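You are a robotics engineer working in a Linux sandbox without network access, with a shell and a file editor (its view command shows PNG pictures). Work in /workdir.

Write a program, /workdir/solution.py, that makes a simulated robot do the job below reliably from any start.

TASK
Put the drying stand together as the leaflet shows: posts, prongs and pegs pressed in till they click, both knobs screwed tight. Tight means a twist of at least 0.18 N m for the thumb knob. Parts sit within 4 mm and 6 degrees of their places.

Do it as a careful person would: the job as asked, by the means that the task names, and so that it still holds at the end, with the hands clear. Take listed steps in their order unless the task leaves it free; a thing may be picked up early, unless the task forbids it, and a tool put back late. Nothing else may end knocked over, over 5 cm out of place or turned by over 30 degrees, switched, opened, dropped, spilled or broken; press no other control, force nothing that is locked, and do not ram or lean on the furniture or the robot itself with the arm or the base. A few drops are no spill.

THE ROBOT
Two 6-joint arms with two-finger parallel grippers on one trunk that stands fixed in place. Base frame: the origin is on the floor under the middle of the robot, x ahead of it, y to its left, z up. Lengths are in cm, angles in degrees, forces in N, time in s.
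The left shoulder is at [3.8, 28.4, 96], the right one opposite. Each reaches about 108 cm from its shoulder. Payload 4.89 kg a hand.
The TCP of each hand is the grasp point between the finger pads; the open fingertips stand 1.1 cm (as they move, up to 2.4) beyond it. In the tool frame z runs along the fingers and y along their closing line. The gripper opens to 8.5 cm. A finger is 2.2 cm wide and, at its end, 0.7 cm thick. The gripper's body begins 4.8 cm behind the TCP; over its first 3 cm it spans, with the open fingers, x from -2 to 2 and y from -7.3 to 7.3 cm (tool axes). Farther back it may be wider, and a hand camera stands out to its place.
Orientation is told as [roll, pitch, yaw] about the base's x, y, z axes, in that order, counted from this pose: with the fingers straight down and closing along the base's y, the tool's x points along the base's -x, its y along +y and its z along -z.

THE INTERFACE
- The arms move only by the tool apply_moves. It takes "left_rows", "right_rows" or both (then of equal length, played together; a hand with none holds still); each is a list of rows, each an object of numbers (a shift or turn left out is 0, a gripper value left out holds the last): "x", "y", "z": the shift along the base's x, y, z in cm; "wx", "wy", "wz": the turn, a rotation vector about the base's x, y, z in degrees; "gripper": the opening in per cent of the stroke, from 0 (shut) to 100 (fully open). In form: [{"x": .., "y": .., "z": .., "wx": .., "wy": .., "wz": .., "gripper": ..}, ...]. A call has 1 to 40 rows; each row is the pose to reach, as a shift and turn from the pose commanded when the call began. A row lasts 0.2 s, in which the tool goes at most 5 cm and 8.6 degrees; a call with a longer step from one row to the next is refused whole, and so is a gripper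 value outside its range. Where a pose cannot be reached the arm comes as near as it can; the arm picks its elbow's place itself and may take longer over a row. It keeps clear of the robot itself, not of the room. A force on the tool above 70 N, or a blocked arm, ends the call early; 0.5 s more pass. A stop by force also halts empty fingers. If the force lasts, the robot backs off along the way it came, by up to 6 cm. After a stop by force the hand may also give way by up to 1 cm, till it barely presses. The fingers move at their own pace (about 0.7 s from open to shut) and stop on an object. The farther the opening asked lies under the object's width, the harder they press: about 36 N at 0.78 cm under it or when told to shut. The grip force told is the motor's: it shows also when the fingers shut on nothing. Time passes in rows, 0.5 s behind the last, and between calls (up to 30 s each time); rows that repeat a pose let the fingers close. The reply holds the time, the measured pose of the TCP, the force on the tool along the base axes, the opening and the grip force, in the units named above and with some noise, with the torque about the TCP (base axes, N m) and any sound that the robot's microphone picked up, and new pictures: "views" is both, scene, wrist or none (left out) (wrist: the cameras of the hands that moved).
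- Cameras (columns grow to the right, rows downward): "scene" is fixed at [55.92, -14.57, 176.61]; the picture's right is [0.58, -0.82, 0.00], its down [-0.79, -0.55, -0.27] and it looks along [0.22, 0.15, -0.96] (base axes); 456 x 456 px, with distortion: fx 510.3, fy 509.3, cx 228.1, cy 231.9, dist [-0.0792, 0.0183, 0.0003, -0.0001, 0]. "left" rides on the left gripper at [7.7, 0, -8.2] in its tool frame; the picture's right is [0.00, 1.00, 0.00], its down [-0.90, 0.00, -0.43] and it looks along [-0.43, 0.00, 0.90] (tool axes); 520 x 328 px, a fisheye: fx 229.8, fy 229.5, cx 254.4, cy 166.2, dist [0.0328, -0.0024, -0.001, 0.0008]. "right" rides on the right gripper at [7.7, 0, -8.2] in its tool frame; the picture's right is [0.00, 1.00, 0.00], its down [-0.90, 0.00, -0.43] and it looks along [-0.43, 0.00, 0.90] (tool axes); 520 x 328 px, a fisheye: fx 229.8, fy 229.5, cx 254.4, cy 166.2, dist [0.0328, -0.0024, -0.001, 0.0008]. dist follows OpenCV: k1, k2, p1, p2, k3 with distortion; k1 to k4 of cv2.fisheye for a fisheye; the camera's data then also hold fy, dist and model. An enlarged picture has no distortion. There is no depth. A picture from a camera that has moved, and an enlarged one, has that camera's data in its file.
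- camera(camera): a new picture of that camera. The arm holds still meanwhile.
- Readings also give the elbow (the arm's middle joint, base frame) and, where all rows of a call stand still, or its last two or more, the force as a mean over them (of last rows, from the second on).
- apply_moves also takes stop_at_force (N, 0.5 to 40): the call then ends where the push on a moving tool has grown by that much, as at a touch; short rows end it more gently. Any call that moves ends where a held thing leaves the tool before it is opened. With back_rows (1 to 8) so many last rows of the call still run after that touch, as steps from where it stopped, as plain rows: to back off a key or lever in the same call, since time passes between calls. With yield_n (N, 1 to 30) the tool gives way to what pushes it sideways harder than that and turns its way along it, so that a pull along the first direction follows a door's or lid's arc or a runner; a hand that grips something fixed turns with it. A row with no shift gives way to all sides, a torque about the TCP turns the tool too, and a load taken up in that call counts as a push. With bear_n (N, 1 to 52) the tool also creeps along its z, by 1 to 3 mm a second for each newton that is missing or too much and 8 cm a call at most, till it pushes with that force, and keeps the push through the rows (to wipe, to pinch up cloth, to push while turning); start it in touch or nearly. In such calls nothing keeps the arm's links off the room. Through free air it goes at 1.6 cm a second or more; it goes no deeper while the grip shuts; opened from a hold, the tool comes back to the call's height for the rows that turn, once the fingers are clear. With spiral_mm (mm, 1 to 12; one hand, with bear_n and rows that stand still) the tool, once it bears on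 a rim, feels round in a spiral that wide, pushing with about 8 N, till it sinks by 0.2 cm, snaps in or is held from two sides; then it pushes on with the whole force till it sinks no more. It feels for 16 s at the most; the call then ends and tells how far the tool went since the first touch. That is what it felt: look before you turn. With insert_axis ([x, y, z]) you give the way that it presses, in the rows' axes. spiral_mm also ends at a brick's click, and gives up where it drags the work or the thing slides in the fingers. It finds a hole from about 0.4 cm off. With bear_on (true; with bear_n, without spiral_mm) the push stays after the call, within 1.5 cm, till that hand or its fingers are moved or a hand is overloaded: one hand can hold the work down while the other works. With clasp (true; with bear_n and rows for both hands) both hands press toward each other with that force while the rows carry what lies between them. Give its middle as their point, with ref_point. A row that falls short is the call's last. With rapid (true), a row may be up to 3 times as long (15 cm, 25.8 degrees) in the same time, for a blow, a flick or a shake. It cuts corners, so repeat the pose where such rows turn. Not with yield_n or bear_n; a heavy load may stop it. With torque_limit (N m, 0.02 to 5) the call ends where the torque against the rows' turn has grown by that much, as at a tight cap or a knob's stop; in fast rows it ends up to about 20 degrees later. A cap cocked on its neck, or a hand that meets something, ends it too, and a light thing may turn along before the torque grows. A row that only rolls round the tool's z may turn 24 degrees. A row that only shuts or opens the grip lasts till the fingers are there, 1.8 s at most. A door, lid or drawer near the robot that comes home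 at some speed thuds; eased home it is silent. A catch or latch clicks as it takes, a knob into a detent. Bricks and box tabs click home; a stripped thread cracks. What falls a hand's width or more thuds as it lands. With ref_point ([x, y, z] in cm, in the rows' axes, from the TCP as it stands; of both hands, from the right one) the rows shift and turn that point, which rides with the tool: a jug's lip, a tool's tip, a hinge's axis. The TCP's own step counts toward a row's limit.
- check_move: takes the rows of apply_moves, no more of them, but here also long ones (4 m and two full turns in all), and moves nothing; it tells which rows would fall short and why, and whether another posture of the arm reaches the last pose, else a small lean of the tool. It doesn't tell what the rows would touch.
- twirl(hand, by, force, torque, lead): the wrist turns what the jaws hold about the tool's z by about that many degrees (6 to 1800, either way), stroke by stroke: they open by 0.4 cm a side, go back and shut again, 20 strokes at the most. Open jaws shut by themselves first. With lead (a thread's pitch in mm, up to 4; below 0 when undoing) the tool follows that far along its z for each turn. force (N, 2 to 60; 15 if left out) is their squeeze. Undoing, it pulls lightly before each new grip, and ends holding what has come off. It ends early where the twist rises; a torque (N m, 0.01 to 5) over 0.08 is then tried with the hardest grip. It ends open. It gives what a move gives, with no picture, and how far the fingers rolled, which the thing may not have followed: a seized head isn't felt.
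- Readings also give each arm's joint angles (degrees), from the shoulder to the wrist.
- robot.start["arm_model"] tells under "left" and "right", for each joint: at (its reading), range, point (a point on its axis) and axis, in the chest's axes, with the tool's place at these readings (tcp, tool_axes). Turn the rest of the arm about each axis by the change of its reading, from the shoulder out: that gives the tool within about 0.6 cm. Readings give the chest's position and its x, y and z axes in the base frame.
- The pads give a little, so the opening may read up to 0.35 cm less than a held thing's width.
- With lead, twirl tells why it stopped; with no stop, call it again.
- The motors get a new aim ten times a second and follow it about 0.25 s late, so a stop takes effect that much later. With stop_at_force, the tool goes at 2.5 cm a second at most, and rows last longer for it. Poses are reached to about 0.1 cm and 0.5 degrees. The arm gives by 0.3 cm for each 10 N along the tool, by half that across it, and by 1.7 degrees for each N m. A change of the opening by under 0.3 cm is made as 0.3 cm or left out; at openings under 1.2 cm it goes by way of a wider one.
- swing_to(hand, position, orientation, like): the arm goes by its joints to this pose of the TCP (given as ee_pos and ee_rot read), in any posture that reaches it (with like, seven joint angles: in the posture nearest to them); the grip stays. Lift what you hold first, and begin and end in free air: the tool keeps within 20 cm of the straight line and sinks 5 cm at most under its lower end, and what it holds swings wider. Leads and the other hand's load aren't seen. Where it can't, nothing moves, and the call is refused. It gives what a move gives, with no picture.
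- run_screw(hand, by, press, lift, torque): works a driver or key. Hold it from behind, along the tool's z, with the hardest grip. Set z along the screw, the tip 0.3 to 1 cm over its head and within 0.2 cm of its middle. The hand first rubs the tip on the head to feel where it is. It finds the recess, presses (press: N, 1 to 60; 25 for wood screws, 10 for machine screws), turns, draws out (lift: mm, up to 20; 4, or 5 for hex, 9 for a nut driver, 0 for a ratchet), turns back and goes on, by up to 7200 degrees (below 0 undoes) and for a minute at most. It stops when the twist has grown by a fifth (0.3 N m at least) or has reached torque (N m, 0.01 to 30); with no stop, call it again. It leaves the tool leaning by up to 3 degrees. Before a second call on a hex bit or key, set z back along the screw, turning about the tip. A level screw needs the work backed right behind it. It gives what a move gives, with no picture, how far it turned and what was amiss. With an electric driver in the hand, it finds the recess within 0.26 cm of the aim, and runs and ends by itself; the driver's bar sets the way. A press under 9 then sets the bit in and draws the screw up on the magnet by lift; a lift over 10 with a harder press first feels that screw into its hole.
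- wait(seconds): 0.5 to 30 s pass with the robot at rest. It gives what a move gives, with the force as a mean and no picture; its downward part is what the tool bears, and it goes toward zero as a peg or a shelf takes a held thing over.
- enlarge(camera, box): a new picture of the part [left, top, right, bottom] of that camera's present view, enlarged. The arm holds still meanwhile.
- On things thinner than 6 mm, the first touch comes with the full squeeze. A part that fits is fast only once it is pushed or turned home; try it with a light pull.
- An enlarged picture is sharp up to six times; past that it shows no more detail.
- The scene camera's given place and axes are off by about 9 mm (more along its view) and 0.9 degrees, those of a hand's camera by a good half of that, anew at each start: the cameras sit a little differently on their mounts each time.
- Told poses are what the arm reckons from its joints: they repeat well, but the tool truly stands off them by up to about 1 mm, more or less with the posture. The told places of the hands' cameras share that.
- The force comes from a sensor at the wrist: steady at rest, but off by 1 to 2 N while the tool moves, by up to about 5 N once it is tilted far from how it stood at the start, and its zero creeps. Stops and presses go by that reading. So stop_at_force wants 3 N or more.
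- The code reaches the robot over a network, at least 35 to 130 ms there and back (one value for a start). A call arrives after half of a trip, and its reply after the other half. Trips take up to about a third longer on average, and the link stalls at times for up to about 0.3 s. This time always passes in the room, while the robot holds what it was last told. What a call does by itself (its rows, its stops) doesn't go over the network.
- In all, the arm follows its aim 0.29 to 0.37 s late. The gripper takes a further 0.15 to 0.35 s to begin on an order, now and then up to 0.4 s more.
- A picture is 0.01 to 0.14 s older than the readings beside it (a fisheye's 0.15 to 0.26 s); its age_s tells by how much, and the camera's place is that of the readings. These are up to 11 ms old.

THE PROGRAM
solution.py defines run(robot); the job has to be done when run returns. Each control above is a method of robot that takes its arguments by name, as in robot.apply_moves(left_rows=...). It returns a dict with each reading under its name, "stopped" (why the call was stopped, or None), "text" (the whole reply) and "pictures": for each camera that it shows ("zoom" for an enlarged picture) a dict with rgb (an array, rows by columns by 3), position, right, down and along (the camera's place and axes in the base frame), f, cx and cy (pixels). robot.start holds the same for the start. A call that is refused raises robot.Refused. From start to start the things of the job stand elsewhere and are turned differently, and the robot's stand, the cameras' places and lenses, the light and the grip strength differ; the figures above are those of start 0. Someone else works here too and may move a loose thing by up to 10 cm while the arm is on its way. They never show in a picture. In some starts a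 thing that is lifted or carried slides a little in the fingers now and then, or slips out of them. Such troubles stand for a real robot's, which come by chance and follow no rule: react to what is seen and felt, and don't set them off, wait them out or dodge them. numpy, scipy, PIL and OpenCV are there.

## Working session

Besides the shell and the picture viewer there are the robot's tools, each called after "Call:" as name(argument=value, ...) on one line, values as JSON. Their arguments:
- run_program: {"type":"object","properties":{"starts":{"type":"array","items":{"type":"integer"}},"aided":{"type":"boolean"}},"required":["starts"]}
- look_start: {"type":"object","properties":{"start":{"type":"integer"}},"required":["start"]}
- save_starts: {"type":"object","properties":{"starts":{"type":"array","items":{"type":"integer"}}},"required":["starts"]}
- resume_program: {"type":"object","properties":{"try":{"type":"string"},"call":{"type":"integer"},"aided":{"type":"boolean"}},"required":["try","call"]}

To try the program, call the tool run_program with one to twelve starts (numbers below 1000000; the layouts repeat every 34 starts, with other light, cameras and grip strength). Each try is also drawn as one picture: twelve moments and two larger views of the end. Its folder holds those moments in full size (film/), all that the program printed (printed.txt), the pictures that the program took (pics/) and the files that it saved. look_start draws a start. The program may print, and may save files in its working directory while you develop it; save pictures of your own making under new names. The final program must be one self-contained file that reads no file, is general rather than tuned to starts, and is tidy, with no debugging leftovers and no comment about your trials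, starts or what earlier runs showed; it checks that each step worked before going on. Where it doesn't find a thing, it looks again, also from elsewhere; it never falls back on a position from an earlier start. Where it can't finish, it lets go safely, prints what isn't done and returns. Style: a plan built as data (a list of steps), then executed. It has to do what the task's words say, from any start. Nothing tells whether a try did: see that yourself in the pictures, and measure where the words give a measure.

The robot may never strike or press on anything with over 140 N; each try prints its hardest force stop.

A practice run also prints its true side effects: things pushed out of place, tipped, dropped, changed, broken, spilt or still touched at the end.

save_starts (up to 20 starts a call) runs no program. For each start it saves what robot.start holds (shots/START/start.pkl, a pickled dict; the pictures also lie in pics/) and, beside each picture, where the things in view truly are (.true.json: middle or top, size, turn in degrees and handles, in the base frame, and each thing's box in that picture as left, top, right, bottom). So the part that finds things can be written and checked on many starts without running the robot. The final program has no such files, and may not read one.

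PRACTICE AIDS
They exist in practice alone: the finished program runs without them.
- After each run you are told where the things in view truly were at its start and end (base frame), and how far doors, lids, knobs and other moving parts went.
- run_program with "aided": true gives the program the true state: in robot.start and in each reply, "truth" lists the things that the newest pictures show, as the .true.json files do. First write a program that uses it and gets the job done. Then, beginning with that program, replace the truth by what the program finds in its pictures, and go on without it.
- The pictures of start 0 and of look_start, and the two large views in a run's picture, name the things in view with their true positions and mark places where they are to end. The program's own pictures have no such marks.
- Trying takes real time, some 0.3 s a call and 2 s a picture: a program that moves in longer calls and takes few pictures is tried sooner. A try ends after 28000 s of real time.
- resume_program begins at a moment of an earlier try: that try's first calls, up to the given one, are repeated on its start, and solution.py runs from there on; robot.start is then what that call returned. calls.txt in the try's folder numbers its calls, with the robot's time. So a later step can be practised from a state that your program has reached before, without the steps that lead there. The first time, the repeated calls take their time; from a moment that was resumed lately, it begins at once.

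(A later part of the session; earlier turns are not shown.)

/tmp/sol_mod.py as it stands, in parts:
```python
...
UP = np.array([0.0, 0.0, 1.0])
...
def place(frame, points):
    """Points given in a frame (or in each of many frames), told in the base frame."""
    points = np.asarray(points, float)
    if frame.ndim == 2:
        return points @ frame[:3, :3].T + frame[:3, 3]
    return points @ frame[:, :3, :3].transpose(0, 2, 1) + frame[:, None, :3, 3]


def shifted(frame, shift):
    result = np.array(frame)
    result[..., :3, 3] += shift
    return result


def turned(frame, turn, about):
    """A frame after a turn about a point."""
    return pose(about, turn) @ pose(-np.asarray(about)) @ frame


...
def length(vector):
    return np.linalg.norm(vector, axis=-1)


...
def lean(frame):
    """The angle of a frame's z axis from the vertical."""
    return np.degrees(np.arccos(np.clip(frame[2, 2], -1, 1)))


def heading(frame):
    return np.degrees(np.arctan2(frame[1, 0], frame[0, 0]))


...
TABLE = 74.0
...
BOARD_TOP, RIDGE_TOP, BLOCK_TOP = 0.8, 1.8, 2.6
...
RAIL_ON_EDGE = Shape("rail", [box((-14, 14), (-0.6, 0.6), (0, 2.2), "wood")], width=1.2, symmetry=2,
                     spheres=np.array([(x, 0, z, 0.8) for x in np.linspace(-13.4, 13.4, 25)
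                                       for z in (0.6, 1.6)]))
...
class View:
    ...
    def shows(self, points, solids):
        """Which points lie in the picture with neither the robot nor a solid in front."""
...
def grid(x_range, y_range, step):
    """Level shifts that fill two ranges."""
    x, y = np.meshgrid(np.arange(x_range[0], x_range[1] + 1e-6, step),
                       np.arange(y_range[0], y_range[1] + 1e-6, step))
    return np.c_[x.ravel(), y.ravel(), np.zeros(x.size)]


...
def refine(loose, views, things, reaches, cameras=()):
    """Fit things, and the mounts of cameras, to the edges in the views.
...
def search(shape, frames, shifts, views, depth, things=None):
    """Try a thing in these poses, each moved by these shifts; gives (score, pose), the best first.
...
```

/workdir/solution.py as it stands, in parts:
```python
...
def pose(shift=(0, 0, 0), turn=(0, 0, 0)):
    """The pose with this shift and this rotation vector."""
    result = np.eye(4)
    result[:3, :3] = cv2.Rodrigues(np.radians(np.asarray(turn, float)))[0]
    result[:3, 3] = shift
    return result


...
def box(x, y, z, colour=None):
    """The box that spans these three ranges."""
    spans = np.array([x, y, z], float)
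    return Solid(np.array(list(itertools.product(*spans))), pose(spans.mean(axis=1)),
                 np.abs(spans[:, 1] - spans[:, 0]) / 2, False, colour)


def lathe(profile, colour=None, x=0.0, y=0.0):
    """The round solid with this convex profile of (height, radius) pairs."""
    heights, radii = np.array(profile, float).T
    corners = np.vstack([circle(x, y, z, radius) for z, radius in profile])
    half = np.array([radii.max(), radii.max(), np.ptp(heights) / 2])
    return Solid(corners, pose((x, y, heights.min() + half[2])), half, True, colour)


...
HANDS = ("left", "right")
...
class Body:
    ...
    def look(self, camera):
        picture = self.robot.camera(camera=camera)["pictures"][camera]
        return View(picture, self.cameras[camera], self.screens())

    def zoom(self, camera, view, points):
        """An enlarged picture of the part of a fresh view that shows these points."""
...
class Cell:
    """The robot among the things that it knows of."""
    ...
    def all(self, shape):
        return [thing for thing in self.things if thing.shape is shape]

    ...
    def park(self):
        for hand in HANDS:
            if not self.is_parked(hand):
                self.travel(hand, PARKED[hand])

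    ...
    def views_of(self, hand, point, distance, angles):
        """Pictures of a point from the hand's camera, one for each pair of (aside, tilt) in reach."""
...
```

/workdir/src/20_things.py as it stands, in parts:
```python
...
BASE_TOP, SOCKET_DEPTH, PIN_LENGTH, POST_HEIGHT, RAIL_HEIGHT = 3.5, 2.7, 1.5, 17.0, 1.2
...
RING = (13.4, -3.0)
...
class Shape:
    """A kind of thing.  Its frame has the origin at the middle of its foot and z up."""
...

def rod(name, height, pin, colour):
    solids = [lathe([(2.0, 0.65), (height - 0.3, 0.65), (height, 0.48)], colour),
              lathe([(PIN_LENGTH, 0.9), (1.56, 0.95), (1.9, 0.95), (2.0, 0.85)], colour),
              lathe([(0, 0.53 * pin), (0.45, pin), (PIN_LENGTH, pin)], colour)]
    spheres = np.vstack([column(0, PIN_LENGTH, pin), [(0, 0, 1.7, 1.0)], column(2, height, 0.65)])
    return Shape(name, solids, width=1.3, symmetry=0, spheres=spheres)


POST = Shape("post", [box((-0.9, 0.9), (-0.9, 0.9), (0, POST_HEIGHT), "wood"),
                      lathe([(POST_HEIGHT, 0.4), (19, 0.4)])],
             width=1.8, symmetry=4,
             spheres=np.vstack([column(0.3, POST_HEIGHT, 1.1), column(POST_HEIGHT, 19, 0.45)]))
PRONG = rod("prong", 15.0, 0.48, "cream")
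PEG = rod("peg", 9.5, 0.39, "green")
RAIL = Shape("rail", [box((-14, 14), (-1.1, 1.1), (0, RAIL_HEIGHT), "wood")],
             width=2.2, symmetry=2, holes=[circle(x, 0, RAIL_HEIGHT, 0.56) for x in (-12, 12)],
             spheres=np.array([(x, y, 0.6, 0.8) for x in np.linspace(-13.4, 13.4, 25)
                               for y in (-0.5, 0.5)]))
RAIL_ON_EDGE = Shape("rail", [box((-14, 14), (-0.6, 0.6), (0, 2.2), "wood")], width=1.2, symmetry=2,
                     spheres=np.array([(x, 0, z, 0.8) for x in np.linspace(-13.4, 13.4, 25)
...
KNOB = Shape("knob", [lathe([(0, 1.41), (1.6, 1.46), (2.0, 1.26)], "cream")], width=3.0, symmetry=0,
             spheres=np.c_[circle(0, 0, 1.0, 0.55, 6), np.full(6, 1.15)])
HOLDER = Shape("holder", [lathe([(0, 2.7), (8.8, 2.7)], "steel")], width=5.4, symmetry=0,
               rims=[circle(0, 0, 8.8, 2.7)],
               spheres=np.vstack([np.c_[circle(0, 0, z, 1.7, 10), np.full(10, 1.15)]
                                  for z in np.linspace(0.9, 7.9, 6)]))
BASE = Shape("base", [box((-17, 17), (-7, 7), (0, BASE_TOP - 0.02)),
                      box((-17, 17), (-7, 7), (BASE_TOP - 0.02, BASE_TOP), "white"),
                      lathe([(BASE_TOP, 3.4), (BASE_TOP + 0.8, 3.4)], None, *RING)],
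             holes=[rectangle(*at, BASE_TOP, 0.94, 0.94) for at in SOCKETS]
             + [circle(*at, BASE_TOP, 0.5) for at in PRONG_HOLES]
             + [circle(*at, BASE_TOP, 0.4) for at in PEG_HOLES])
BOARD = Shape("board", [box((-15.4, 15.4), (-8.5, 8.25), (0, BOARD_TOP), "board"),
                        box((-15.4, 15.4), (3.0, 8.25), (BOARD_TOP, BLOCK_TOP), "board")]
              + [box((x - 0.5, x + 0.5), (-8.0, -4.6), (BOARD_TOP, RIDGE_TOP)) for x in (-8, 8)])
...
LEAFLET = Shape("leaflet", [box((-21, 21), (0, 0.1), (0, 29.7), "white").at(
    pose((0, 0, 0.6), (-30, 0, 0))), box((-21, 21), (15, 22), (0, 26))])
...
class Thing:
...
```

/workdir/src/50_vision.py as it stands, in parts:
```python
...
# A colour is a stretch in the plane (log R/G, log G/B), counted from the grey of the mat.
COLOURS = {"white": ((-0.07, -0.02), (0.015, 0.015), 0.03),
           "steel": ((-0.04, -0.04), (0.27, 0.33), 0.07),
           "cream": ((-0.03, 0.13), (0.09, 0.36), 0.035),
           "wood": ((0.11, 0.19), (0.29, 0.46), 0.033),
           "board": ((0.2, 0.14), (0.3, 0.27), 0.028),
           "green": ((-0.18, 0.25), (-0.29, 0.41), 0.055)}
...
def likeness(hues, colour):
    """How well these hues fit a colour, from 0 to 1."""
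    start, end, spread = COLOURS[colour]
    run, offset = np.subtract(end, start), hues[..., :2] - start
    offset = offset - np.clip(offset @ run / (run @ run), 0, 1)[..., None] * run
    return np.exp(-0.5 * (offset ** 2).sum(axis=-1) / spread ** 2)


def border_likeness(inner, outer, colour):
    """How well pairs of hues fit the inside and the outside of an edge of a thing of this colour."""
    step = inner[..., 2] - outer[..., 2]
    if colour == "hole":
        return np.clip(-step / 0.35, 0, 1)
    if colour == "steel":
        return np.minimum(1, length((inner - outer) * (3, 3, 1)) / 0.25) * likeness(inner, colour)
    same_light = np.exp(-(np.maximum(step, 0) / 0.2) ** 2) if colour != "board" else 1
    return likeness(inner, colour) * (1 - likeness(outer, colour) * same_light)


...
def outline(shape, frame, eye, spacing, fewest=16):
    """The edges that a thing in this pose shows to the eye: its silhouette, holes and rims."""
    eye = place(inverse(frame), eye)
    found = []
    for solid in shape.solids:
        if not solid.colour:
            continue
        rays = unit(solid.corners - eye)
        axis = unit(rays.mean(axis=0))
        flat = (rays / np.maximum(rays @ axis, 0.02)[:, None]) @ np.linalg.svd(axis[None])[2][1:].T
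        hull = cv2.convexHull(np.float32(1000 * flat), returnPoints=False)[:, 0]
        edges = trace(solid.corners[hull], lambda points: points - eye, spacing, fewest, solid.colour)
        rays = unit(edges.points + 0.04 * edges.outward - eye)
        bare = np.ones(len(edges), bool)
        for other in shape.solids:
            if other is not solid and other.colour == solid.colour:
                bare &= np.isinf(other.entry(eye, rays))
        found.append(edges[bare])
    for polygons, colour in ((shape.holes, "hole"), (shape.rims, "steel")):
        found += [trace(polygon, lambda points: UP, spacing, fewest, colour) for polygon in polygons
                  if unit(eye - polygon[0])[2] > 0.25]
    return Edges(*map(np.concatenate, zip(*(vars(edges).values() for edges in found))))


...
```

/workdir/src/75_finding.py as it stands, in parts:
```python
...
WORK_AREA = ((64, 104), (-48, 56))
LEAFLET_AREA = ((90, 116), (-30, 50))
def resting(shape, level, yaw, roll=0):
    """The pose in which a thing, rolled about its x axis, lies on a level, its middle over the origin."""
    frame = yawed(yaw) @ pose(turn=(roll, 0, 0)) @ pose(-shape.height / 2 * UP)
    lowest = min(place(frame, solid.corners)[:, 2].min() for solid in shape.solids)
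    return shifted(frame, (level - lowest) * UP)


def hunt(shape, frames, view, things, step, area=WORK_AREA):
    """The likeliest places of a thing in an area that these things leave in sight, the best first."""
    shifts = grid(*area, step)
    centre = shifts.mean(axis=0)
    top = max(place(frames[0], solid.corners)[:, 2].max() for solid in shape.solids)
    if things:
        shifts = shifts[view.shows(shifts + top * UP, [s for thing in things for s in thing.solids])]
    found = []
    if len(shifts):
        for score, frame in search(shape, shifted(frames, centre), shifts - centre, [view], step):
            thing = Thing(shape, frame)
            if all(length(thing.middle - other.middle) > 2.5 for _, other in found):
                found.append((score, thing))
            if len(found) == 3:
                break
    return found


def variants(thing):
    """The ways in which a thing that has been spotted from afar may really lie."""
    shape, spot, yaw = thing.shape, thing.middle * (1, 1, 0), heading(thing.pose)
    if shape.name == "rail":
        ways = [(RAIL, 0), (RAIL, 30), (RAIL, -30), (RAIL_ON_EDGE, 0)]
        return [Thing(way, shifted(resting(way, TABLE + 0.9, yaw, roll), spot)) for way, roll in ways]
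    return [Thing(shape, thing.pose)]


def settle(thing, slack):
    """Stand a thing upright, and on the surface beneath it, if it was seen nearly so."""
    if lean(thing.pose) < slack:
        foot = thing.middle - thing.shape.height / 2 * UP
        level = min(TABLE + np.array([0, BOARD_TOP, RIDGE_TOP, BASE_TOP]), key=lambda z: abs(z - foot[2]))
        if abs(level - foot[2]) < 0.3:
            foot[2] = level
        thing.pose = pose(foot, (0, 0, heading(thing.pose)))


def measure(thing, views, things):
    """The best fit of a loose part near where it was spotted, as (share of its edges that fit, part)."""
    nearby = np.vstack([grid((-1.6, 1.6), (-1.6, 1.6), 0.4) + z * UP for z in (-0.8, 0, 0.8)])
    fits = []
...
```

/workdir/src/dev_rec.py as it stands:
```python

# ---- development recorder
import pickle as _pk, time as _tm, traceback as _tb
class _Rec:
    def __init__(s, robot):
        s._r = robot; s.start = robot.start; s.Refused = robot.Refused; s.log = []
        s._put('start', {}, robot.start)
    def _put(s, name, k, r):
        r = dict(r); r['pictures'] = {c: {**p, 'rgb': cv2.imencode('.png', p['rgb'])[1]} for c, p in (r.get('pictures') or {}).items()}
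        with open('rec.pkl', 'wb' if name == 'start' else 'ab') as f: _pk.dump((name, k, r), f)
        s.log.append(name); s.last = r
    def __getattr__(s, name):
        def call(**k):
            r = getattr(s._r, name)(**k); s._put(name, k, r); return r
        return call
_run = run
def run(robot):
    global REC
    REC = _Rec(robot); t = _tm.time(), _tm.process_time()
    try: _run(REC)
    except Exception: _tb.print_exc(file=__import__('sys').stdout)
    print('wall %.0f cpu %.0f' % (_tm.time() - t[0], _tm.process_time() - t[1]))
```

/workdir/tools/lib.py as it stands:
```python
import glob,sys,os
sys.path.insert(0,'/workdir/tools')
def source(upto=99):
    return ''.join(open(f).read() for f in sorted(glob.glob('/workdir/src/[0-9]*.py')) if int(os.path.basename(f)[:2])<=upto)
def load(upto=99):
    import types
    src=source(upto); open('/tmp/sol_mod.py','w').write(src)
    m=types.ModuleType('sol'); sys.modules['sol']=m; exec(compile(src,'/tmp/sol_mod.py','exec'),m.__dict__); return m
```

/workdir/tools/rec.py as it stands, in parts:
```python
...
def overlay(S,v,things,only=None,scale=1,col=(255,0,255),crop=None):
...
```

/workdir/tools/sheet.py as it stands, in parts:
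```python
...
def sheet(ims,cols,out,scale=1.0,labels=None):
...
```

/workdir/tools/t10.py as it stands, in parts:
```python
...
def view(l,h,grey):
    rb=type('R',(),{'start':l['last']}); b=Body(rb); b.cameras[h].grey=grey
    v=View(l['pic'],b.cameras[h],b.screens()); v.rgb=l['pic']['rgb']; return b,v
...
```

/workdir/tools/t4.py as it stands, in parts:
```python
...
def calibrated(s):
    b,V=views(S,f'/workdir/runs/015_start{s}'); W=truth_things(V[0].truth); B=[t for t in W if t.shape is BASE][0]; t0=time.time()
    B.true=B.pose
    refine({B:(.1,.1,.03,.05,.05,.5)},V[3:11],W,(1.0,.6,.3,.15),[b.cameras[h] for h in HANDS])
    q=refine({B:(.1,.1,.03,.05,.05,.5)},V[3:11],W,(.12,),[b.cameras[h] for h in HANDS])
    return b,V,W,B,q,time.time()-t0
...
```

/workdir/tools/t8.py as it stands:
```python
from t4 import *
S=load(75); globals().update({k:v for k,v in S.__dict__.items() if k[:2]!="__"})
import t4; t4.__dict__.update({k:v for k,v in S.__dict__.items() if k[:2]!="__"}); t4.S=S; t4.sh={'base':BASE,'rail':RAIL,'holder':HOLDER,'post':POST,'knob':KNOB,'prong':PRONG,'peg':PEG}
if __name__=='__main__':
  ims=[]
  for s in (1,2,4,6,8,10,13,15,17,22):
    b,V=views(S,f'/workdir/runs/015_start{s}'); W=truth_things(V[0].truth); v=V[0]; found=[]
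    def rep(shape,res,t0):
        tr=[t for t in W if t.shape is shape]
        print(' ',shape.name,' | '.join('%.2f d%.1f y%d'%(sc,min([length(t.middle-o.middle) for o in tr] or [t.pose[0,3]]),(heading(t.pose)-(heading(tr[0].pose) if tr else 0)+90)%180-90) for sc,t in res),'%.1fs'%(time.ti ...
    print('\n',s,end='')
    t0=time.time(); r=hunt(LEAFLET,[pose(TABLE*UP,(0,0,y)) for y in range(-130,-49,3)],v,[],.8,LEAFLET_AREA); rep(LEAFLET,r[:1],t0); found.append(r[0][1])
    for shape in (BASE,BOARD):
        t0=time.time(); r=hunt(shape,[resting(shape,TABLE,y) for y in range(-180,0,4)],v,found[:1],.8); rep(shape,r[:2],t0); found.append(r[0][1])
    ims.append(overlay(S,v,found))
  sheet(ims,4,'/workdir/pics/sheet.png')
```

View /workdir/pics/sheet.png

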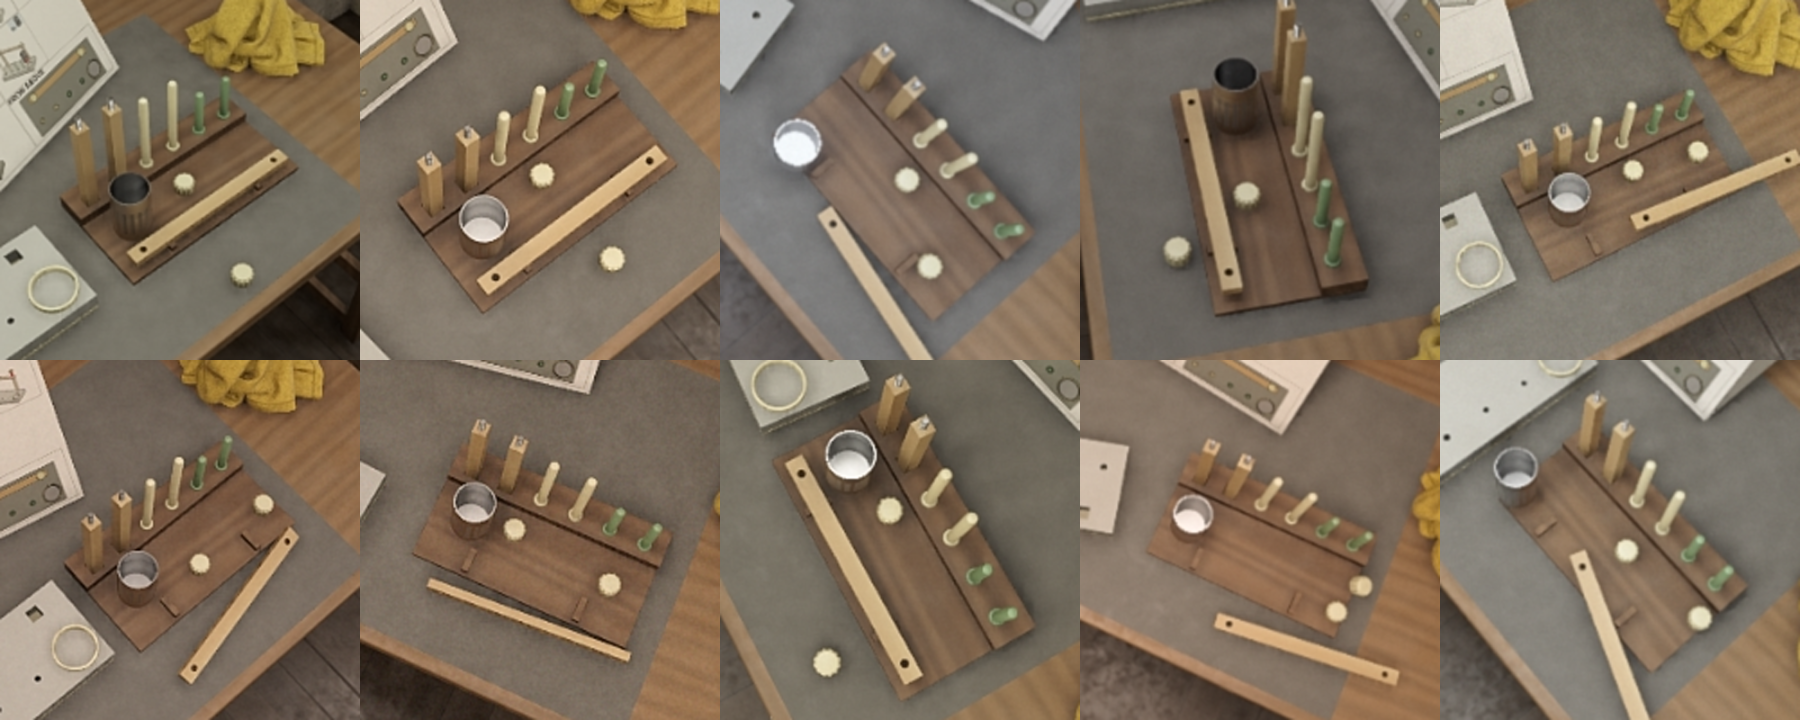

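```bash
cd /workdir; python - <<'E'
s=open('src/50_vision.py').read()
a=s.index('COLOURS = {'); b=s.index('TONES =')
s=s[:a]+'''COLOURS = {"white": ((-0.06, -0.02), (0.015, 0.015), 0.028),
           "rim": ((-0.05, -0.05), (0.03, 0.03), 0.045),
           "steel": ((-0.04, -0.04), (0.27, 0.33), 0.07),
           "cream": ((0.0, 0.17), (0.09, 0.35), 0.04),
           "wood": ((0.15, 0.23), (0.29, 0.44), 0.035),
           "board": ((0.2, 0.14), (0.3, 0.26), 0.028),
           "green": ((-0.18, 0.25), (-0.29, 0.41), 0.055)}
'''+s[b:]
s=s.replace('''    """How well these hues fit a colour, from 0 to 1."""
    start, end, spread = COLOURS[colour]
''','''    """How well these hues fit a colour, from 0 to 1; the hue of a highlight is less sure."""
    start, end, spread = COLOURS[colour]
    spread = spread * (1 + 4 * np.clip(hues[..., 2] - 0.15, 0, 1.2) ** 1.5)
''')
s=s.replace('''    if colour == "steel":''','''    if colour in ("steel", "rim"):''').replace('(shape.rims, "steel")','(shape.rims, "rim")')
open('src/50_vision.py','w').write(s)
s=open('src/20_things.py').read()
s=s.replace('''RAIL = Shape("rail", [box((-14, 14), (-1.1, 1.1), (0, RAIL_HEIGHT), "wood")],''','''RAIL = Shape("rail", slab(14, 1.1, RAIL_HEIGHT, "wood"),''')
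s=s.replace('''[box((-14, 14), (-0.6, 0.6), (0, 2.2), "wood")]''','''slab(14, 0.6, 2.2, "wood")''')
s=s.replace('''BASE = Shape("base", [box((-17, 17), (-7, 7), (0, BASE_TOP - 0.02)),
                      box((-17, 17), (-7, 7), (BASE_TOP - 0.02, BASE_TOP), "white"),
                      lathe([(BASE_TOP, 3.4), (BASE_TOP + 0.8, 3.4)], None, *RING)],''','''BASE = Shape("base", slab(17, 7, BASE_TOP, "white")
             + [lathe([(BASE_TOP, 3.4), (BASE_TOP + 0.8, 3.4)], None, *RING)],''')
s=s.replace('''def rod(''','''def slab(half_x, half_y, height, colour):
    """A box that is recognised by its top face."""
    return [box((-half_x, half_x), (-half_y, half_y), (0, height - 0.02)),
            box((-half_x, half_x), (-half_y, half_y), (height - 0.02, height), colour)]


def rod(''')
open('src/20_things.py','w').write(s)
E
cat > /tmp/collect.py <<'E'
def run(robot):
    c=Cell(robot); b=c.body
    c.park()
    v=b.look('scene'); T=robot.last['truth']
    b.zoom('scene',v,[(64,-35,74),(95,-35,74),(64,15,74),(95,15,90)])
    b.zoom('scene',v,[(64,0,74),(95,0,74),(64,50,74),(95,50,74)])
    sh={'base':BASE,'rail':RAIL,'holder':HOLDER,'post':POST,'knob':KNOB,'prong':PRONG,'peg':PEG}
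    for t in T:
        for k,s in sh.items():
            if t['name'].endswith(k):
                c.things.append(Thing(s,pose((*t['centre'][:2],t['foot_top_z'][0]),(0,0,t['yaw']))))
    p=max(c.all(POST),key=lambda t:t.pose[1,3]); by=p.pose[1,3]-12.5
    c.things.append(Thing(BOARD,pose((p.pose[0,3]-5.2,by,74),(0,0,-90))))
    c.things.append(Thing(LEAFLET,pose((99,by+20,74),(0,0,-80))))
    B=c.all(BASE)[0]
    for h in HANDS:
        vs=c.views_of(h,B.middle+(0,0,1.5),28,[(-65,0),(0,28),(0,-15),(65,0)])
    n=[len(c.views_of('right',c.all(BOARD)[0].middle,32,[(-40,20),(40,20)]))]
    for t in c.all(RAIL)+c.all(KNOB)+c.all(HOLDER):
        vs=c.views_of('right',t.middle,{'rail':25,'knob':21,'holder':24}[t.shape.name],[(50,22),(0,-15),(-50,22)]); n.append(len(vs))
    print(n)
E
cat src/[1-7]*.py /tmp/collect.py src/dev_rec.py > solution.py; python tools/fake.py 8 | tail -3
```

```text
   move right 12 [80. -1. 95.] [ -0. -22. -23.] 81
[2, 3, 3, 3, 3]
wall 1 cpu 1
```

Call:
run_program(starts=[42,44,47,51,35,38], aided=true)

```text
start 42: the program ran to its end; ended at 91 s after 50 calls; force stops 0; side effects: none; picture: runs/016_start42/film.png
truly, at the start (base frame, cm): drying stand base middle [83.2, 25.5, 76.1], turned -91.0 degrees; cloth rail middle [75.3, -23.3, 76.1], turned -93.0 degrees; chopstick holder middle [82.4, -2.5, 79.2], turned 79.0 degrees; wooden post middle [87.7, 1.0, 84.3], turned -90.0 degrees; thumb knob middle [83.3, -13.5, 75.8], turned -65.0 degrees; wooden post middle [87.7, -4.0, 84.3], turned -90.0 degrees; thumb knob middle [81.7, -23.5, 75.8], turned 180.0 degrees; bottle prong middle [87.7, -9.0, 82.6], turned 180.0 degrees; bottle prong middle [87.7, -14.0, 82.6], turned 180.0 degrees; glass peg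 middle [87.7, -19.0, 79.8], turned 180.0 degrees; glass peg middle [87.7, -24.0, 79.8], turned 180.0 degrees; parts board middle [82.5, -11.5, 75.3], turned -90.0 degrees; yellow t-shirt middle [98.5, -40.8, 77.2], its own corners (two of the hem, then the upper outer ends) [[97.9, -32.9, 74.1], [98.8, -40.2, 74.1], [88.6, -45.7, 74.1], [106.1, -35.4, 74.1]], the middle of its top edge [96.1, -49.2, 74.5], 20% lying open
truly, at the end (base frame, cm): drying stand base middle [83.2, 25.5, 76.1], turned -91.0 degrees; cloth rail middle [75.3, -23.3, 76.1], turned -93.0 degrees; chopstick holder middle [82.4, -2.5, 79.2], turned 79.0 degrees; wooden post middle [87.7, 1.0, 84.3], turned -90.0 degrees; thumb knob middle [83.3, -13.5, 75.8], turned -65.0 degrees; wooden post middle [87.7, -4.0, 84.3], turned -90.0 degrees; thumb knob middle [81.7, -23.5, 75.8], turned 180.0 degrees; bottle prong middle [87.7, -9.0, 82.6], turned 180.0 degrees; bottle prong middle [87.7, -14.0, 82.6], turned 180.0 degrees; glass peg middle [87.7, -19.0, 79.8], turned 180.0 degrees; glass peg middle [87.7, -24.0, 79.8], turned 180.0 degrees; parts board middle [82.5, -11.5, 75.3], turned -90.0 degrees; drying stand leaflet middle [110.5, 15.0, 87.3], turned -91.0 degrees
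[2, 3, 3, 3, 3]
wall 152 cpu 2

start 44: the program ran to its end; ended at 90 s after 50 calls; force stops 0; side effects: none; picture: runs/016_start44/film.png
truly, at the start (base frame, cm): drying stand base middle [87.8, 14.2, 76.1], turned -90.0 degrees; cloth rail middle [75.1, -21.7, 75.0], turned 102.0 degrees; chopstick holder middle [86.3, -11.5, 79.2], turned 180.0 degrees; wooden post middle [92.7, -9.0, 84.3], turned -90.0 degrees; thumb knob middle [83.1, -20.9, 75.8], turned -107.0 degrees; wooden post middle [92.7, -14.0, 84.3], turned -90.0 degrees; thumb knob middle [84.0, -34.6, 75.8], turned -91.0 degrees; bottle prong middle [92.7, -19.0, 82.6], turned 180.0 degrees; bottle prong middle [92.7, -24.0, 82.6], turned 180.0 degrees; glass peg middle [92.7, -29.0, 79.8], turned 180.0 degrees; glass peg middle [92.7, -34.0, 79.8], turned 180.0 degrees; parts board middle [87.5, -21.5, 75.3], turned -90.0 degrees
truly, at the end (base frame, cm): drying stand base middle [87.8, 14.2, 76.1], turned -90.0 degrees; cloth rail middle [75.1, -21.7, 75.0], turned 102.0 degrees; chopstick holder middle [86.3, -11.5, 79.2], turned 180.0 degrees; wooden post middle [92.7, -9.0, 84.3], turned -90.0 degrees; thumb knob middle [83.1, -20.9, 75.8], turned -107.0 degrees; wooden post middle [92.7, -14.0, 84.3], turned -90.0 degrees; thumb knob middle [84.0, -34.6, 75.8], turned -91.0 degrees; bottle prong middle [92.7, -19.0, 82.6], turned 180.0 degrees; bottle prong middle [92.7, -24.0, 82.6], turned 180.0 degrees; glass peg middle [92.7, -29.0, 79.8], turned 180.0 degrees; glass peg middle [92.7, -34.0, 79.8], turned 180.0 degrees; parts board middle [87.5, -21.5, 75.3], turned -90.0 degrees; drying stand leaflet middle [116.5, 3.1, 87.3], turned -101.0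 degrees
[2, 3, 3, 3, 3]
wall 147 cpu 1

start 47: the program ran to its end; ended at 91 s after 50 calls; force stops 0; side effects: none; picture: runs/016_start47/film.png
truly, at the start (base frame, cm): drying stand base middle [76.1, 28.9, 76.1], turned -94.0 degrees; cloth rail middle [71.9, -13.9, 75.1], turned -86.0 degrees; chopstick holder middle [81.3, -1.5, 79.2], turned 180.0 degrees; wooden post middle [87.7, 1.0, 84.3], turned -90.0 degrees; thumb knob middle [82.5, -7.3, 75.8], turned -77.0 degrees; wooden post middle [87.7, -4.0, 84.3], turned -90.0 degrees; thumb knob middle [80.8, -21.8, 75.8], turned -153.0 degrees; bottle prong middle [87.7, -9.0, 82.6], turned 180.0 degrees; bottle prong middle [87.7, -14.0, 82.6], turned 180.0 degrees; glass peg middle [87.7, -19.0, 79.8], turned 180.0 degrees; glass peg middle [87.7, -24.0, 79.8], turned 180.0 degrees; parts board middle [82.5, -11.5, 75.3], turned -90.0 degrees
truly, at the end (base frame, cm): drying stand base middle [76.1, 28.9, 76.1], turned -94.0 degrees; cloth rail middle [71.9, -13.9, 75.1], turned -86.0 degrees; chopstick holder middle [81.3, -1.5, 79.2], turned 180.0 degrees; wooden post middle [87.7, 1.0, 84.3], turned -90.0 degrees; thumb knob middle [82.5, -7.3, 75.8], turned -77.0 degrees; wooden post middle [87.7, -4.0, 84.3], turned -90.0 degrees; thumb knob middle [80.8, -21.8, 75.8], turned -153.0 degrees; bottle prong middle [87.7, -9.0, 82.6], turned 180.0 degrees; bottle prong middle [87.7, -14.0, 82.6], turned 180.0 degrees; glass peg middle [87.7, -19.0, 79.8], turned 180.0 degrees; glass peg middle [87.7, -24.0, 79.8], turned 180.0 degrees; parts board middle [82.5, -11.5, 75.3], turned -90.0 degrees; drying stand leaflet middle [112.1, 13.2, 87.3], turned -80.0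 degrees
[2, 3, 3, 3, 3]
wall 142 cpu 2

start 51: the program ran to its end; ended at 90 s after 50 calls; force stops 0; side effects: none; picture: runs/016_start51/film.png
truly, at the start (base frame, cm): drying stand base middle [76.3, 37.7, 76.1], turned 105.0 degrees; cloth rail middle [70.7, -13.7, 74.6], turned -83.0 degrees; chopstick holder middle [80.3, 9.7, 79.2], turned -163.0 degrees; wooden post middle [87.7, 11.0, 84.3], turned -90.0 degrees; thumb knob middle [77.5, -15.5, 75.8], turned -18.0 degrees; wooden post middle [87.7, 6.0, 84.3], turned -90.0 degrees; thumb knob middle [82.8, -17.6, 75.6], turned 119.0 degrees; bottle prong middle [87.7, 1.0, 82.6], turned 180.0 degrees; bottle prong middle [87.7, -4.0, 82.6], turned 180.0 degrees; glass peg middle [87.7, -9.0, 79.8], turned 180.0 degrees; glass peg middle [87.7, -14.0, 79.8], turned 180.0 degrees; parts board middle [82.5, -1.5, 75.3], turned -90.0 degrees
truly, at the end (base frame, cm): drying stand base middle [76.3, 37.7, 76.1], turned 105.0 degrees; cloth rail middle [70.7, -13.7, 74.6], turned -83.0 degrees; chopstick holder middle [80.3, 9.7, 79.2], turned -163.0 degrees; wooden post middle [87.7, 11.0, 84.3], turned -90.0 degrees; thumb knob middle [77.5, -15.5, 75.8], turned -18.0 degrees; wooden post middle [87.7, 6.0, 84.3], turned -90.0 degrees; thumb knob middle [82.8, -17.6, 75.6], turned 119.0 degrees; bottle prong middle [87.7, 1.0, 82.6], turned 180.0 degrees; bottle prong middle [87.7, -4.0, 82.6], turned 180.0 degrees; glass peg middle [87.7, -9.0, 79.8], turned 180.0 degrees; glass peg middle [87.7, -14.0, 79.8], turned 180.0 degrees; parts board middle [82.5, -1.5, 75.3], turned -90.0 degrees; drying stand leaflet middle [113.2, 21.5, 87.3], turned -99.0 degrees
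[2, 3, 3, 3, 3]
wall 141 cpu 1

start 35: the program ran to its end; ended at 92 s after 50 calls; force stops 0; side effects: none; picture: runs/016_start35/film.png
truly, at the start (base frame, cm): drying stand base middle [81.2, 21.5, 76.1], turned -89.0 degrees; cloth rail middle [76.2, -16.5, 76.4], turned -90.0 degrees; chopstick holder middle [81.3, -6.5, 79.2], turned 180.0 degrees; wooden post middle [87.7, -4.0, 84.3], turned -90.0 degrees; thumb knob middle [81.7, -16.2, 75.8], turned -160.0 degrees; wooden post middle [87.7, -9.0, 84.3], turned -90.0 degrees; thumb knob middle [65.6, -12.8, 75.0], turned 133.0 degrees; bottle prong middle [87.7, -14.0, 82.6], turned 180.0 degrees; bottle prong middle [87.7, -19.0, 82.6], turned 180.0 degrees; glass peg middle [87.7, -24.0, 79.8], turned 180.0 degrees; glass peg middle [87.7, -29.0, 79.8], turned 180.0 degrees; parts board middle [82.5, -16.5, 75.3], turned -90.0 degrees; yellow t-shirt middle [98.5, -45.8, 77.2], its own corners (two of the hem, then the upper outer ends) [[97.9, -37.9, 74.1], [98.8, -45.2, 74.1], [88.6, -50.7, 74.1], [106.1, -40.4, 74.1]], the middle of its top edge [96.1, -54.2, 74.5], 20% lying open
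truly, at the end (base frame, cm): drying stand base middle [81.2, 21.5, 76.1], turned -89.0 degrees; cloth rail middle [76.2, -16.5, 76.4], turned -90.0 degrees; chopstick holder middle [81.3, -6.5, 79.2], turned 180.0 degrees; wooden post middle [87.7, -4.0, 84.3], turned -90.0 degrees; thumb knob middle [81.7, -16.2, 75.8], turned -160.0 degrees; wooden post middle [87.7, -9.0, 84.3], turned -90.0 degrees; thumb knob middle [65.6, -12.8, 75.0], turned 133.0 degrees; bottle prong middle [87.7, -14.0, 82.6], turned 180.0 degrees; bottle prong middle [87.7, -19.0, 82.6], turned 180.0 degrees; glass peg middle [87.7, -24.0, 79.8], turned 180.0 degrees; glass peg middle [87.7, -29.0, 79.8], turned 180.0 degrees; parts board middle [82.5, -16.5, 75.3], turned -90.0 degrees; drying stand leaflet middle [110.5, -1.1, 87.3], turned -72.0 degrees
[2, 3, 3, 3, 3]
wall 153 cpu 2

start 38: the program ran to its end; ended at 86 s after 50 calls; force stops 0; side effects: none; picture: runs/016_start38/film.png
truly, at the start (base frame, cm): drying stand base middle [76.3, 39.6, 76.1], turned 103.0 degrees; cloth rail middle [70.9, -11.6, 74.6], turned -98.0 degrees; chopstick holder middle [74.9, 10.4, 79.2], turned -78.0 degrees; wooden post middle [87.7, 11.0, 84.3], turned -90.0 degrees; thumb knob middle [78.1, -11.5, 75.8], turned -165.0 degrees; wooden post middle [87.7, 6.0, 84.3], turned -90.0 degrees; thumb knob middle [83.2, -1.6, 75.8], turned 143.0 degrees; bottle prong middle [87.7, 1.0, 82.6], turned 180.0 degrees; bottle prong middle [87.7, -4.0, 82.6], turned 180.0 degrees; glass peg middle [87.7, -9.0, 79.8], turned 180.0 degrees; glass peg middle [87.7, -14.0, 79.8], turned 180.0 degrees; parts board middle [82.5, -1.5, 75.3], turned -90.0 degrees
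truly, at the end (base frame, cm): drying stand base middle [76.3, 39.6, 76.1], turned 103.0 degrees; cloth rail middle [70.9, -11.6, 74.6], turned -98.0 degrees; chopstick holder middle [74.9, 10.4, 79.2], turned -78.0 degrees; wooden post middle [87.7, 11.0, 84.3], turned -90.0 degrees; thumb knob middle [78.1, -11.5, 75.8], turned -165.0 degrees; wooden post middle [87.7, 6.0, 84.3], turned -90.0 degrees; thumb knob middle [83.2, -1.6, 75.8], turned 143.0 degrees; bottle prong middle [87.7, 1.0, 82.6], turned 180.0 degrees; bottle prong middle [87.7, -4.0, 82.6], turned 180.0 degrees; glass peg middle [87.7, -9.0, 79.8], turned 180.0 degrees; glass peg middle [87.7, -14.0, 79.8], turned 180.0 degrees; parts board middle [82.5, -1.5, 75.3], turned -90.0 degrees; drying stand leaflet middle [111.9, 23.2, 87.3], turned -71.0 degrees
[2, 3, 3, 3, 3]
wall 145 cpu 1
```

```bash
cd /workdir; sed -i "s#views(S,f'/workdir/runs/015_start{s}')#views(S,glob.glob(f'/workdir/runs/01[56]_start{s}')[0])#" tools/t4.py
python - <<'E'
s=open('src/75_finding.py').read()
a=s.index('def hunt(')
s=s[:a]+'''def hunt(shape, frames, view, things, step, area=WORK_AREA):
    """Where in an area that these things leave in sight a thing may be, as (share, thing), best first."""
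    shifts = grid(*area, step)
    centre = shifts.mean(axis=0)
    solids = [solid for thing in things for solid in thing.solids]
    top = max(place(frames[0], solid.corners)[:, 2].max() for solid in shape.solids)
    if solids:
        shifts = shifts[view.shows(shifts + top * UP, solids)]
    if not len(shifts):
        return []
    spotted = []
    for _, frame in search(shape, shifted(frames, centre), shifts - centre, [view], step):
        thing = Thing(shape, frame)
        if all(length(thing.middle - other.middle) > 2.5 for other in spotted):
            spotted.append(thing)
        if len(spotted) == 6:
            break
    loose, reaches = (1, 1, 0.5, 0.5, 0.5, 3), np.array([2, 1, 0.5, 0.4]) * step
    found = [(refine({thing: loose}, [view], things, reaches)[thing], thing) for thing in spotted]
    return sorted(found, key=lambda fit: -fit[0])


def variants(thing):
    """The ways in which a part spotted from afar may really lie, each with how far it may be off."""
    shape, spot, yaw = thing.shape, thing.middle * (1, 1, 0), heading(thing.pose)
    kinds = (RAIL, RAIL_ON_EDGE) if shape.name == "rail" else (shape,)
    for kind, level in itertools.product(kinds, (0, BOARD_TOP, RIDGE_TOP)):
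        yield Thing(kind, shifted(resting(kind, TABLE + level, yaw), spot)), (1, 1, 0.06, 0.1, 0.1, 10)
    for roll in (0, 30, -30):
        yield Thing(kinds[0], shifted(resting(kinds[0], TABLE + 0.6, yaw, roll), spot)), (1, 1, 1, 15, 15, 10)


def measure(thing, views, things):
    """The best fit of a loose part near where it was spotted, as (share of its edges that fit, part)."""
    nearby = grid((-1.6, 1.6), (-1.6, 1.6), 0.4)
    fits = []
    for part, loose in variants(thing):
        frames = [turned(part.pose, turn * UP, part.middle) for turn in (-2, 0, 2)]
        part.pose = search(part.shape, frames, nearby, views, 0.4, things)[0][1]
        share = refine({part: loose}, views, things, (1.0, 0.6, 0.35, 0.2, 0.15))[part]
        fits.append((share - 0.08 * (loose[3] > 1), part))
    print('      ',' '.join('%.2f(%d)'%(q,lean(p.pose)) for q,p in fits))
    return max(fits, key=lambda fit: fit[0])
'''
open('src/75_finding.py','w').write(s)
E
cat > tools/t11.py <<'E'
from t8 import *
ims=[]
for s in map(int,sys.argv[1:]):
    b,V,W,B,q,dt=calibrated(s); v=V[0]
    board=W[-1]
    refine({board:(.3,.3,.001,.001,.001,1)},V[11:],W,(1,.5,.25,.15))
    fx={t:(.01,)*6 for t in W if t.shape in (BASE,BOARD,POST,PRONG,PEG)}
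    q=refine(fx,V[:1],W,(2.5,1.5,.8,.4,.2),[b.cameras['scene']])
    sc,L=hunt(LEAFLET,[pose(TABLE*UP,(0,0,y)) for y in range(-130,-49,3)],v,[],.8,LEAFLET_AREA)[0]
    known=list(fx)+[L]; print(s,'leaflet %.2f'%sc)
    for shape,frames,step,vs in ((RAIL,[resting(RAIL,TABLE+1.1,y) for y in range(0,180,3)],.6,[V[13:16]]),(HOLDER,[resting(HOLDER,TABLE+.6,0)],.3,[V[22:25]]),(KNOB,[resting(KNOB,TABLE+.4,0)],.35,[V[16:19],V[19:22]])):
        t0=time.time(); r=hunt(shape,frames,v,known,step); tr=[t for t in W if t.shape is shape]
        print('  ',shape.name,' | '.join('%.2f d%.1f'%(sc,min(length(t.middle-o.t['centre']) for o in tr)) for sc,t in r[:4]),'%.1fs'%(time.time()-t0))
        for o,ww in zip(tr,vs):
            c=min((t for _,t in r),key=lambda t:length(t.middle-o.t['centre'])); t0=time.time()
            if s<34: known.append(c); continue
            q,p=measure(c,ww,known); known.append(p)
            print('      -> q%.2f'%q,'edge'*(p.shape is RAIL_ON_EDGE),(p.middle-o.t['centre']).round(2),'lean %.1f/%d'%(lean(p.pose),o.t['tilt']),'%.1fs'%(time.time()-t0))
            if shape is not RAIL: ims.append(overlay(S,ww[0],known,[p],3,crop=300))
if ims: sheet([i[:300,:300] for i in ims],6,'/workdir/pics/sheet.png')
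E
python tools/t11.py 42 44 47 51 35 38
```

```text
42 leaflet 1.00
   rail 0.72 d0.6 | 0.67 d2.3 | 0.59 d2.6 | 0.54 d6.9 2.5s
       0.28(0) 0.31(0) 0.27(0) 0.26(0) 0.14(0) 0.25(0) 0.56(6) 0.51(5) 0.59(6)
      -> q0.59  [ 0.08 -0.18 -0.02] lean 6.4/6 1.1s
   holder 0.75 d0.2 | 0.58 d13.2 | 0.41 d20.7 | 0.39 d32.9 0.7s
       0.42(0) 0.38(0) 0.27(0) 0.55(1) 0.23(25) 0.20(21)
      -> q0.55  [ 0.08 -0.16 -0.23] lean 1.6/0 0.7s
   knob 1.00 d0.4 | 1.00 d0.6 | 0.38 d11.3 | 0.00 d9.1 0.4s
       0.54(0) 0.68(0) 0.40(0) 0.69(3) 0.55(18) 0.50(56)
      -> q0.69  [ 0.05 -0.17  0.17] lean 4.0/0 0.5s
       0.50(0) 0.71(0) 0.35(0) 0.66(2) 0.56(11) 0.45(23)
      -> q0.71  [ 0.09 -0.17  0.03] lean 0.0/0 0.5s
44 leaflet 0.99
   rail 0.84 d0.6 | 0.61 d2.7 | 0.60 d2.3 | 0.46 d6.5 2.6s
       0.32(0) 0.31(0) 0.37(0) 0.33(0) 0.32(0) 0.15(0) 0.46(25) 0.47(25) 0.46(26)
      -> q0.47  [ 0.06 -0.1  -0.11] lean 25.5/26 1.1s
   holder 0.92 d12.8 | 0.89 d0.1 0.7s
       0.48(0) 0.54(0) 0.25(0) 0.61(2) 0.26(17) 0.25(18)
      -> q0.61  [ 0.02 -0.14 -0.32] lean 2.0/0 0.7s
   knob 1.00 d0.5 | 1.00 d0.6 | 1.00 d14.7 | 0.00 d13.1 0.4s
       0.54(0) 0.74(0) 0.43(0) 0.76(3) 0.31(39) 0.40(48)
      -> q0.76  [ 0.02 -0.18 -0.06] lean 3.2/0 0.6s
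       0.48(0) 0.73(0) 0.37(0) 0.66(2) 0.38(28) 0.56(8)
      -> q0.73  [ 0.03 -0.13 -0.  ] lean 0.0/0 0.5s
47 leaflet 0.69
   rail 0.32 d2.4 | 0.31 d0.7 | 0.29 d2.9 | 0.24 d8.7 2.8s
       0.17(0) 0.45(0) 0.27(0) 0.99(0) 0.75(0) 0.14(0) 0.09(3) 0.27(31) 0.54(50)
      -> q0.99 edge [0.05 0.06 0.04] lean 0.0/90 1.2s
   holder 0.91 d20.1 | 0.82 d0.1 | 0.41 d16.5 0.8s
       0.57(0) 0.55(0) 0.32(0) 0.56(1) 0.26(22) 0.27(27)
      -> q0.57  [ 0.24  0.07 -0.55] lean 0.0/0 0.8s
   knob 1.00 d0.4 | 0.80 d0.7 | 0.50 d11.3 0.5s
       0.38(0) 0.70(0) 0.29(0) 0.67(2) 0.40(26) 0.27(50)
      -> q0.70  [ 0.07  0.01 -0.04] lean 0.0/0 0.7s
       0.37(0) 0.51(0) 0.29(0) 0.52(4) 0.55(16) 0.30(48)
      -> q0.55  [0.01 0.02 0.01] lean 16.6/0 0.7s
51 leaflet 0.98
   rail 0.83 d0.9 | 0.59 d2.2 | 0.56 d3.0 | 0.53 d5.3 3.5s
       0.62(0) 0.51(0) 0.21(0) 0.14(0) 0.24(0) 0.28(0) 0.54(2) 0.53(2) 0.55(1)
      -> q0.62  [ 0.04 -0.19  0.07] lean 0.0/0 1.2s
   holder 0.77 d0.2 | 0.47 d41.7 | 0.43 d19.7 | 0.39 d25.3 0.8s
       0.47(0) 0.60(0) 0.36(0) 0.59(1) 0.23(18) 0.26(19)
      -> q0.60  [ 0.07 -0.09 -0.15] lean 0.0/0 0.8s
   knob 1.00 d0.3 | 1.00 d0.5 0.5s
       0.56(0) 0.64(0) 0.40(0) 0.55(2) 0.34(32) 0.51(11)
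      -> q0.64  [ 0.02 -0.11  0.01] lean 0.0/0 0.7s
       0.33(0) 0.43(0) 0.16(0) 0.57(15) 0.61(34) 0.39(32)
      -> q0.61  [ 0.02 -0.13  0.07] lean 34.1/31 0.7s
35 leaflet 0.98
   rail 0.84 d0.6 | 0.59 d2.9 | 0.55 d2.4 | 0.49 d8.4 3.2s
       0.36(0) 0.26(0) 0.79(0) 0.40(0) 0.13(0) 0.13(0) 0.72(1) 0.72(0) 0.72(1)
      -> q0.79  [-0.02 -0.13  0.01] lean 0.0/0 1.3s
   holder 0.93 d0.2 | 0.52 d23.0 | 0.43 d11.3 | 0.41 d9.0 0.8s
       0.41(0) 0.57(0) 0.31(0) 0.50(0) 0.28(23) 0.17(25)
      -> q0.57  [-0.02 -0.16 -0.03] lean 0.0/0 0.8s
   knob 1.00 d0.6 | 0.89 d0.6 0.5s
       0.50(0) 0.53(0) 0.38(0) 0.57(2) 0.54(18) 0.47(24)
      -> q0.57  [-0.08 -0.14  0.19] lean 2.4/0 0.6s
       0.73(0) 0.38(0) 0.36(0) 0.71(1) 0.67(8) 0.27(48)
      -> q0.73  [-0.05 -0.07  0.09] lean 0.0/0 0.6s
38 leaflet 1.00
   rail 0.85 d0.9 | 0.62 d2.7 | 0.61 d2.6 | 0.49 d6.3 2.9s
       0.73(0) 0.50(0) 0.17(0) 0.33(0) 0.31(0) 0.16(0) 0.67(0) 0.63(0) 0.62(0)
      -> q0.73  [-0.04 -0.05  0.04] lean 0.0/0 1.4s
   holder 0.70 d0.1 | 0.47 d14.4 | 0.46 d32.9 | 0.40 d41.9 0.8s
       0.28(0) 0.72(0) 0.27(0) 0.55(0) 0.30(18) 0.27(16)
      -> q0.72  [-0.1  -0.09 -0.03] lean 0.0/0 0.8s
   knob 0.83 d0.6 | 0.80 d0.9 | 0.00 d8.7 | 0.00 d8.6 0.5s
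       0.52(0) 0.65(0) 0.46(0) 0.69(2) 0.45(16) 0.33(48)
      -> q0.69  [-0.09 -0.01  0.16] lean 2.8/0 0.7s
       0.31(0) 0.62(0) 0.41(0) 0.54(6) 0.45(29) 0.31(54)
      -> q0.62  [-0.01 -0.09  0.06] lean 0.0/0 0.7s
```

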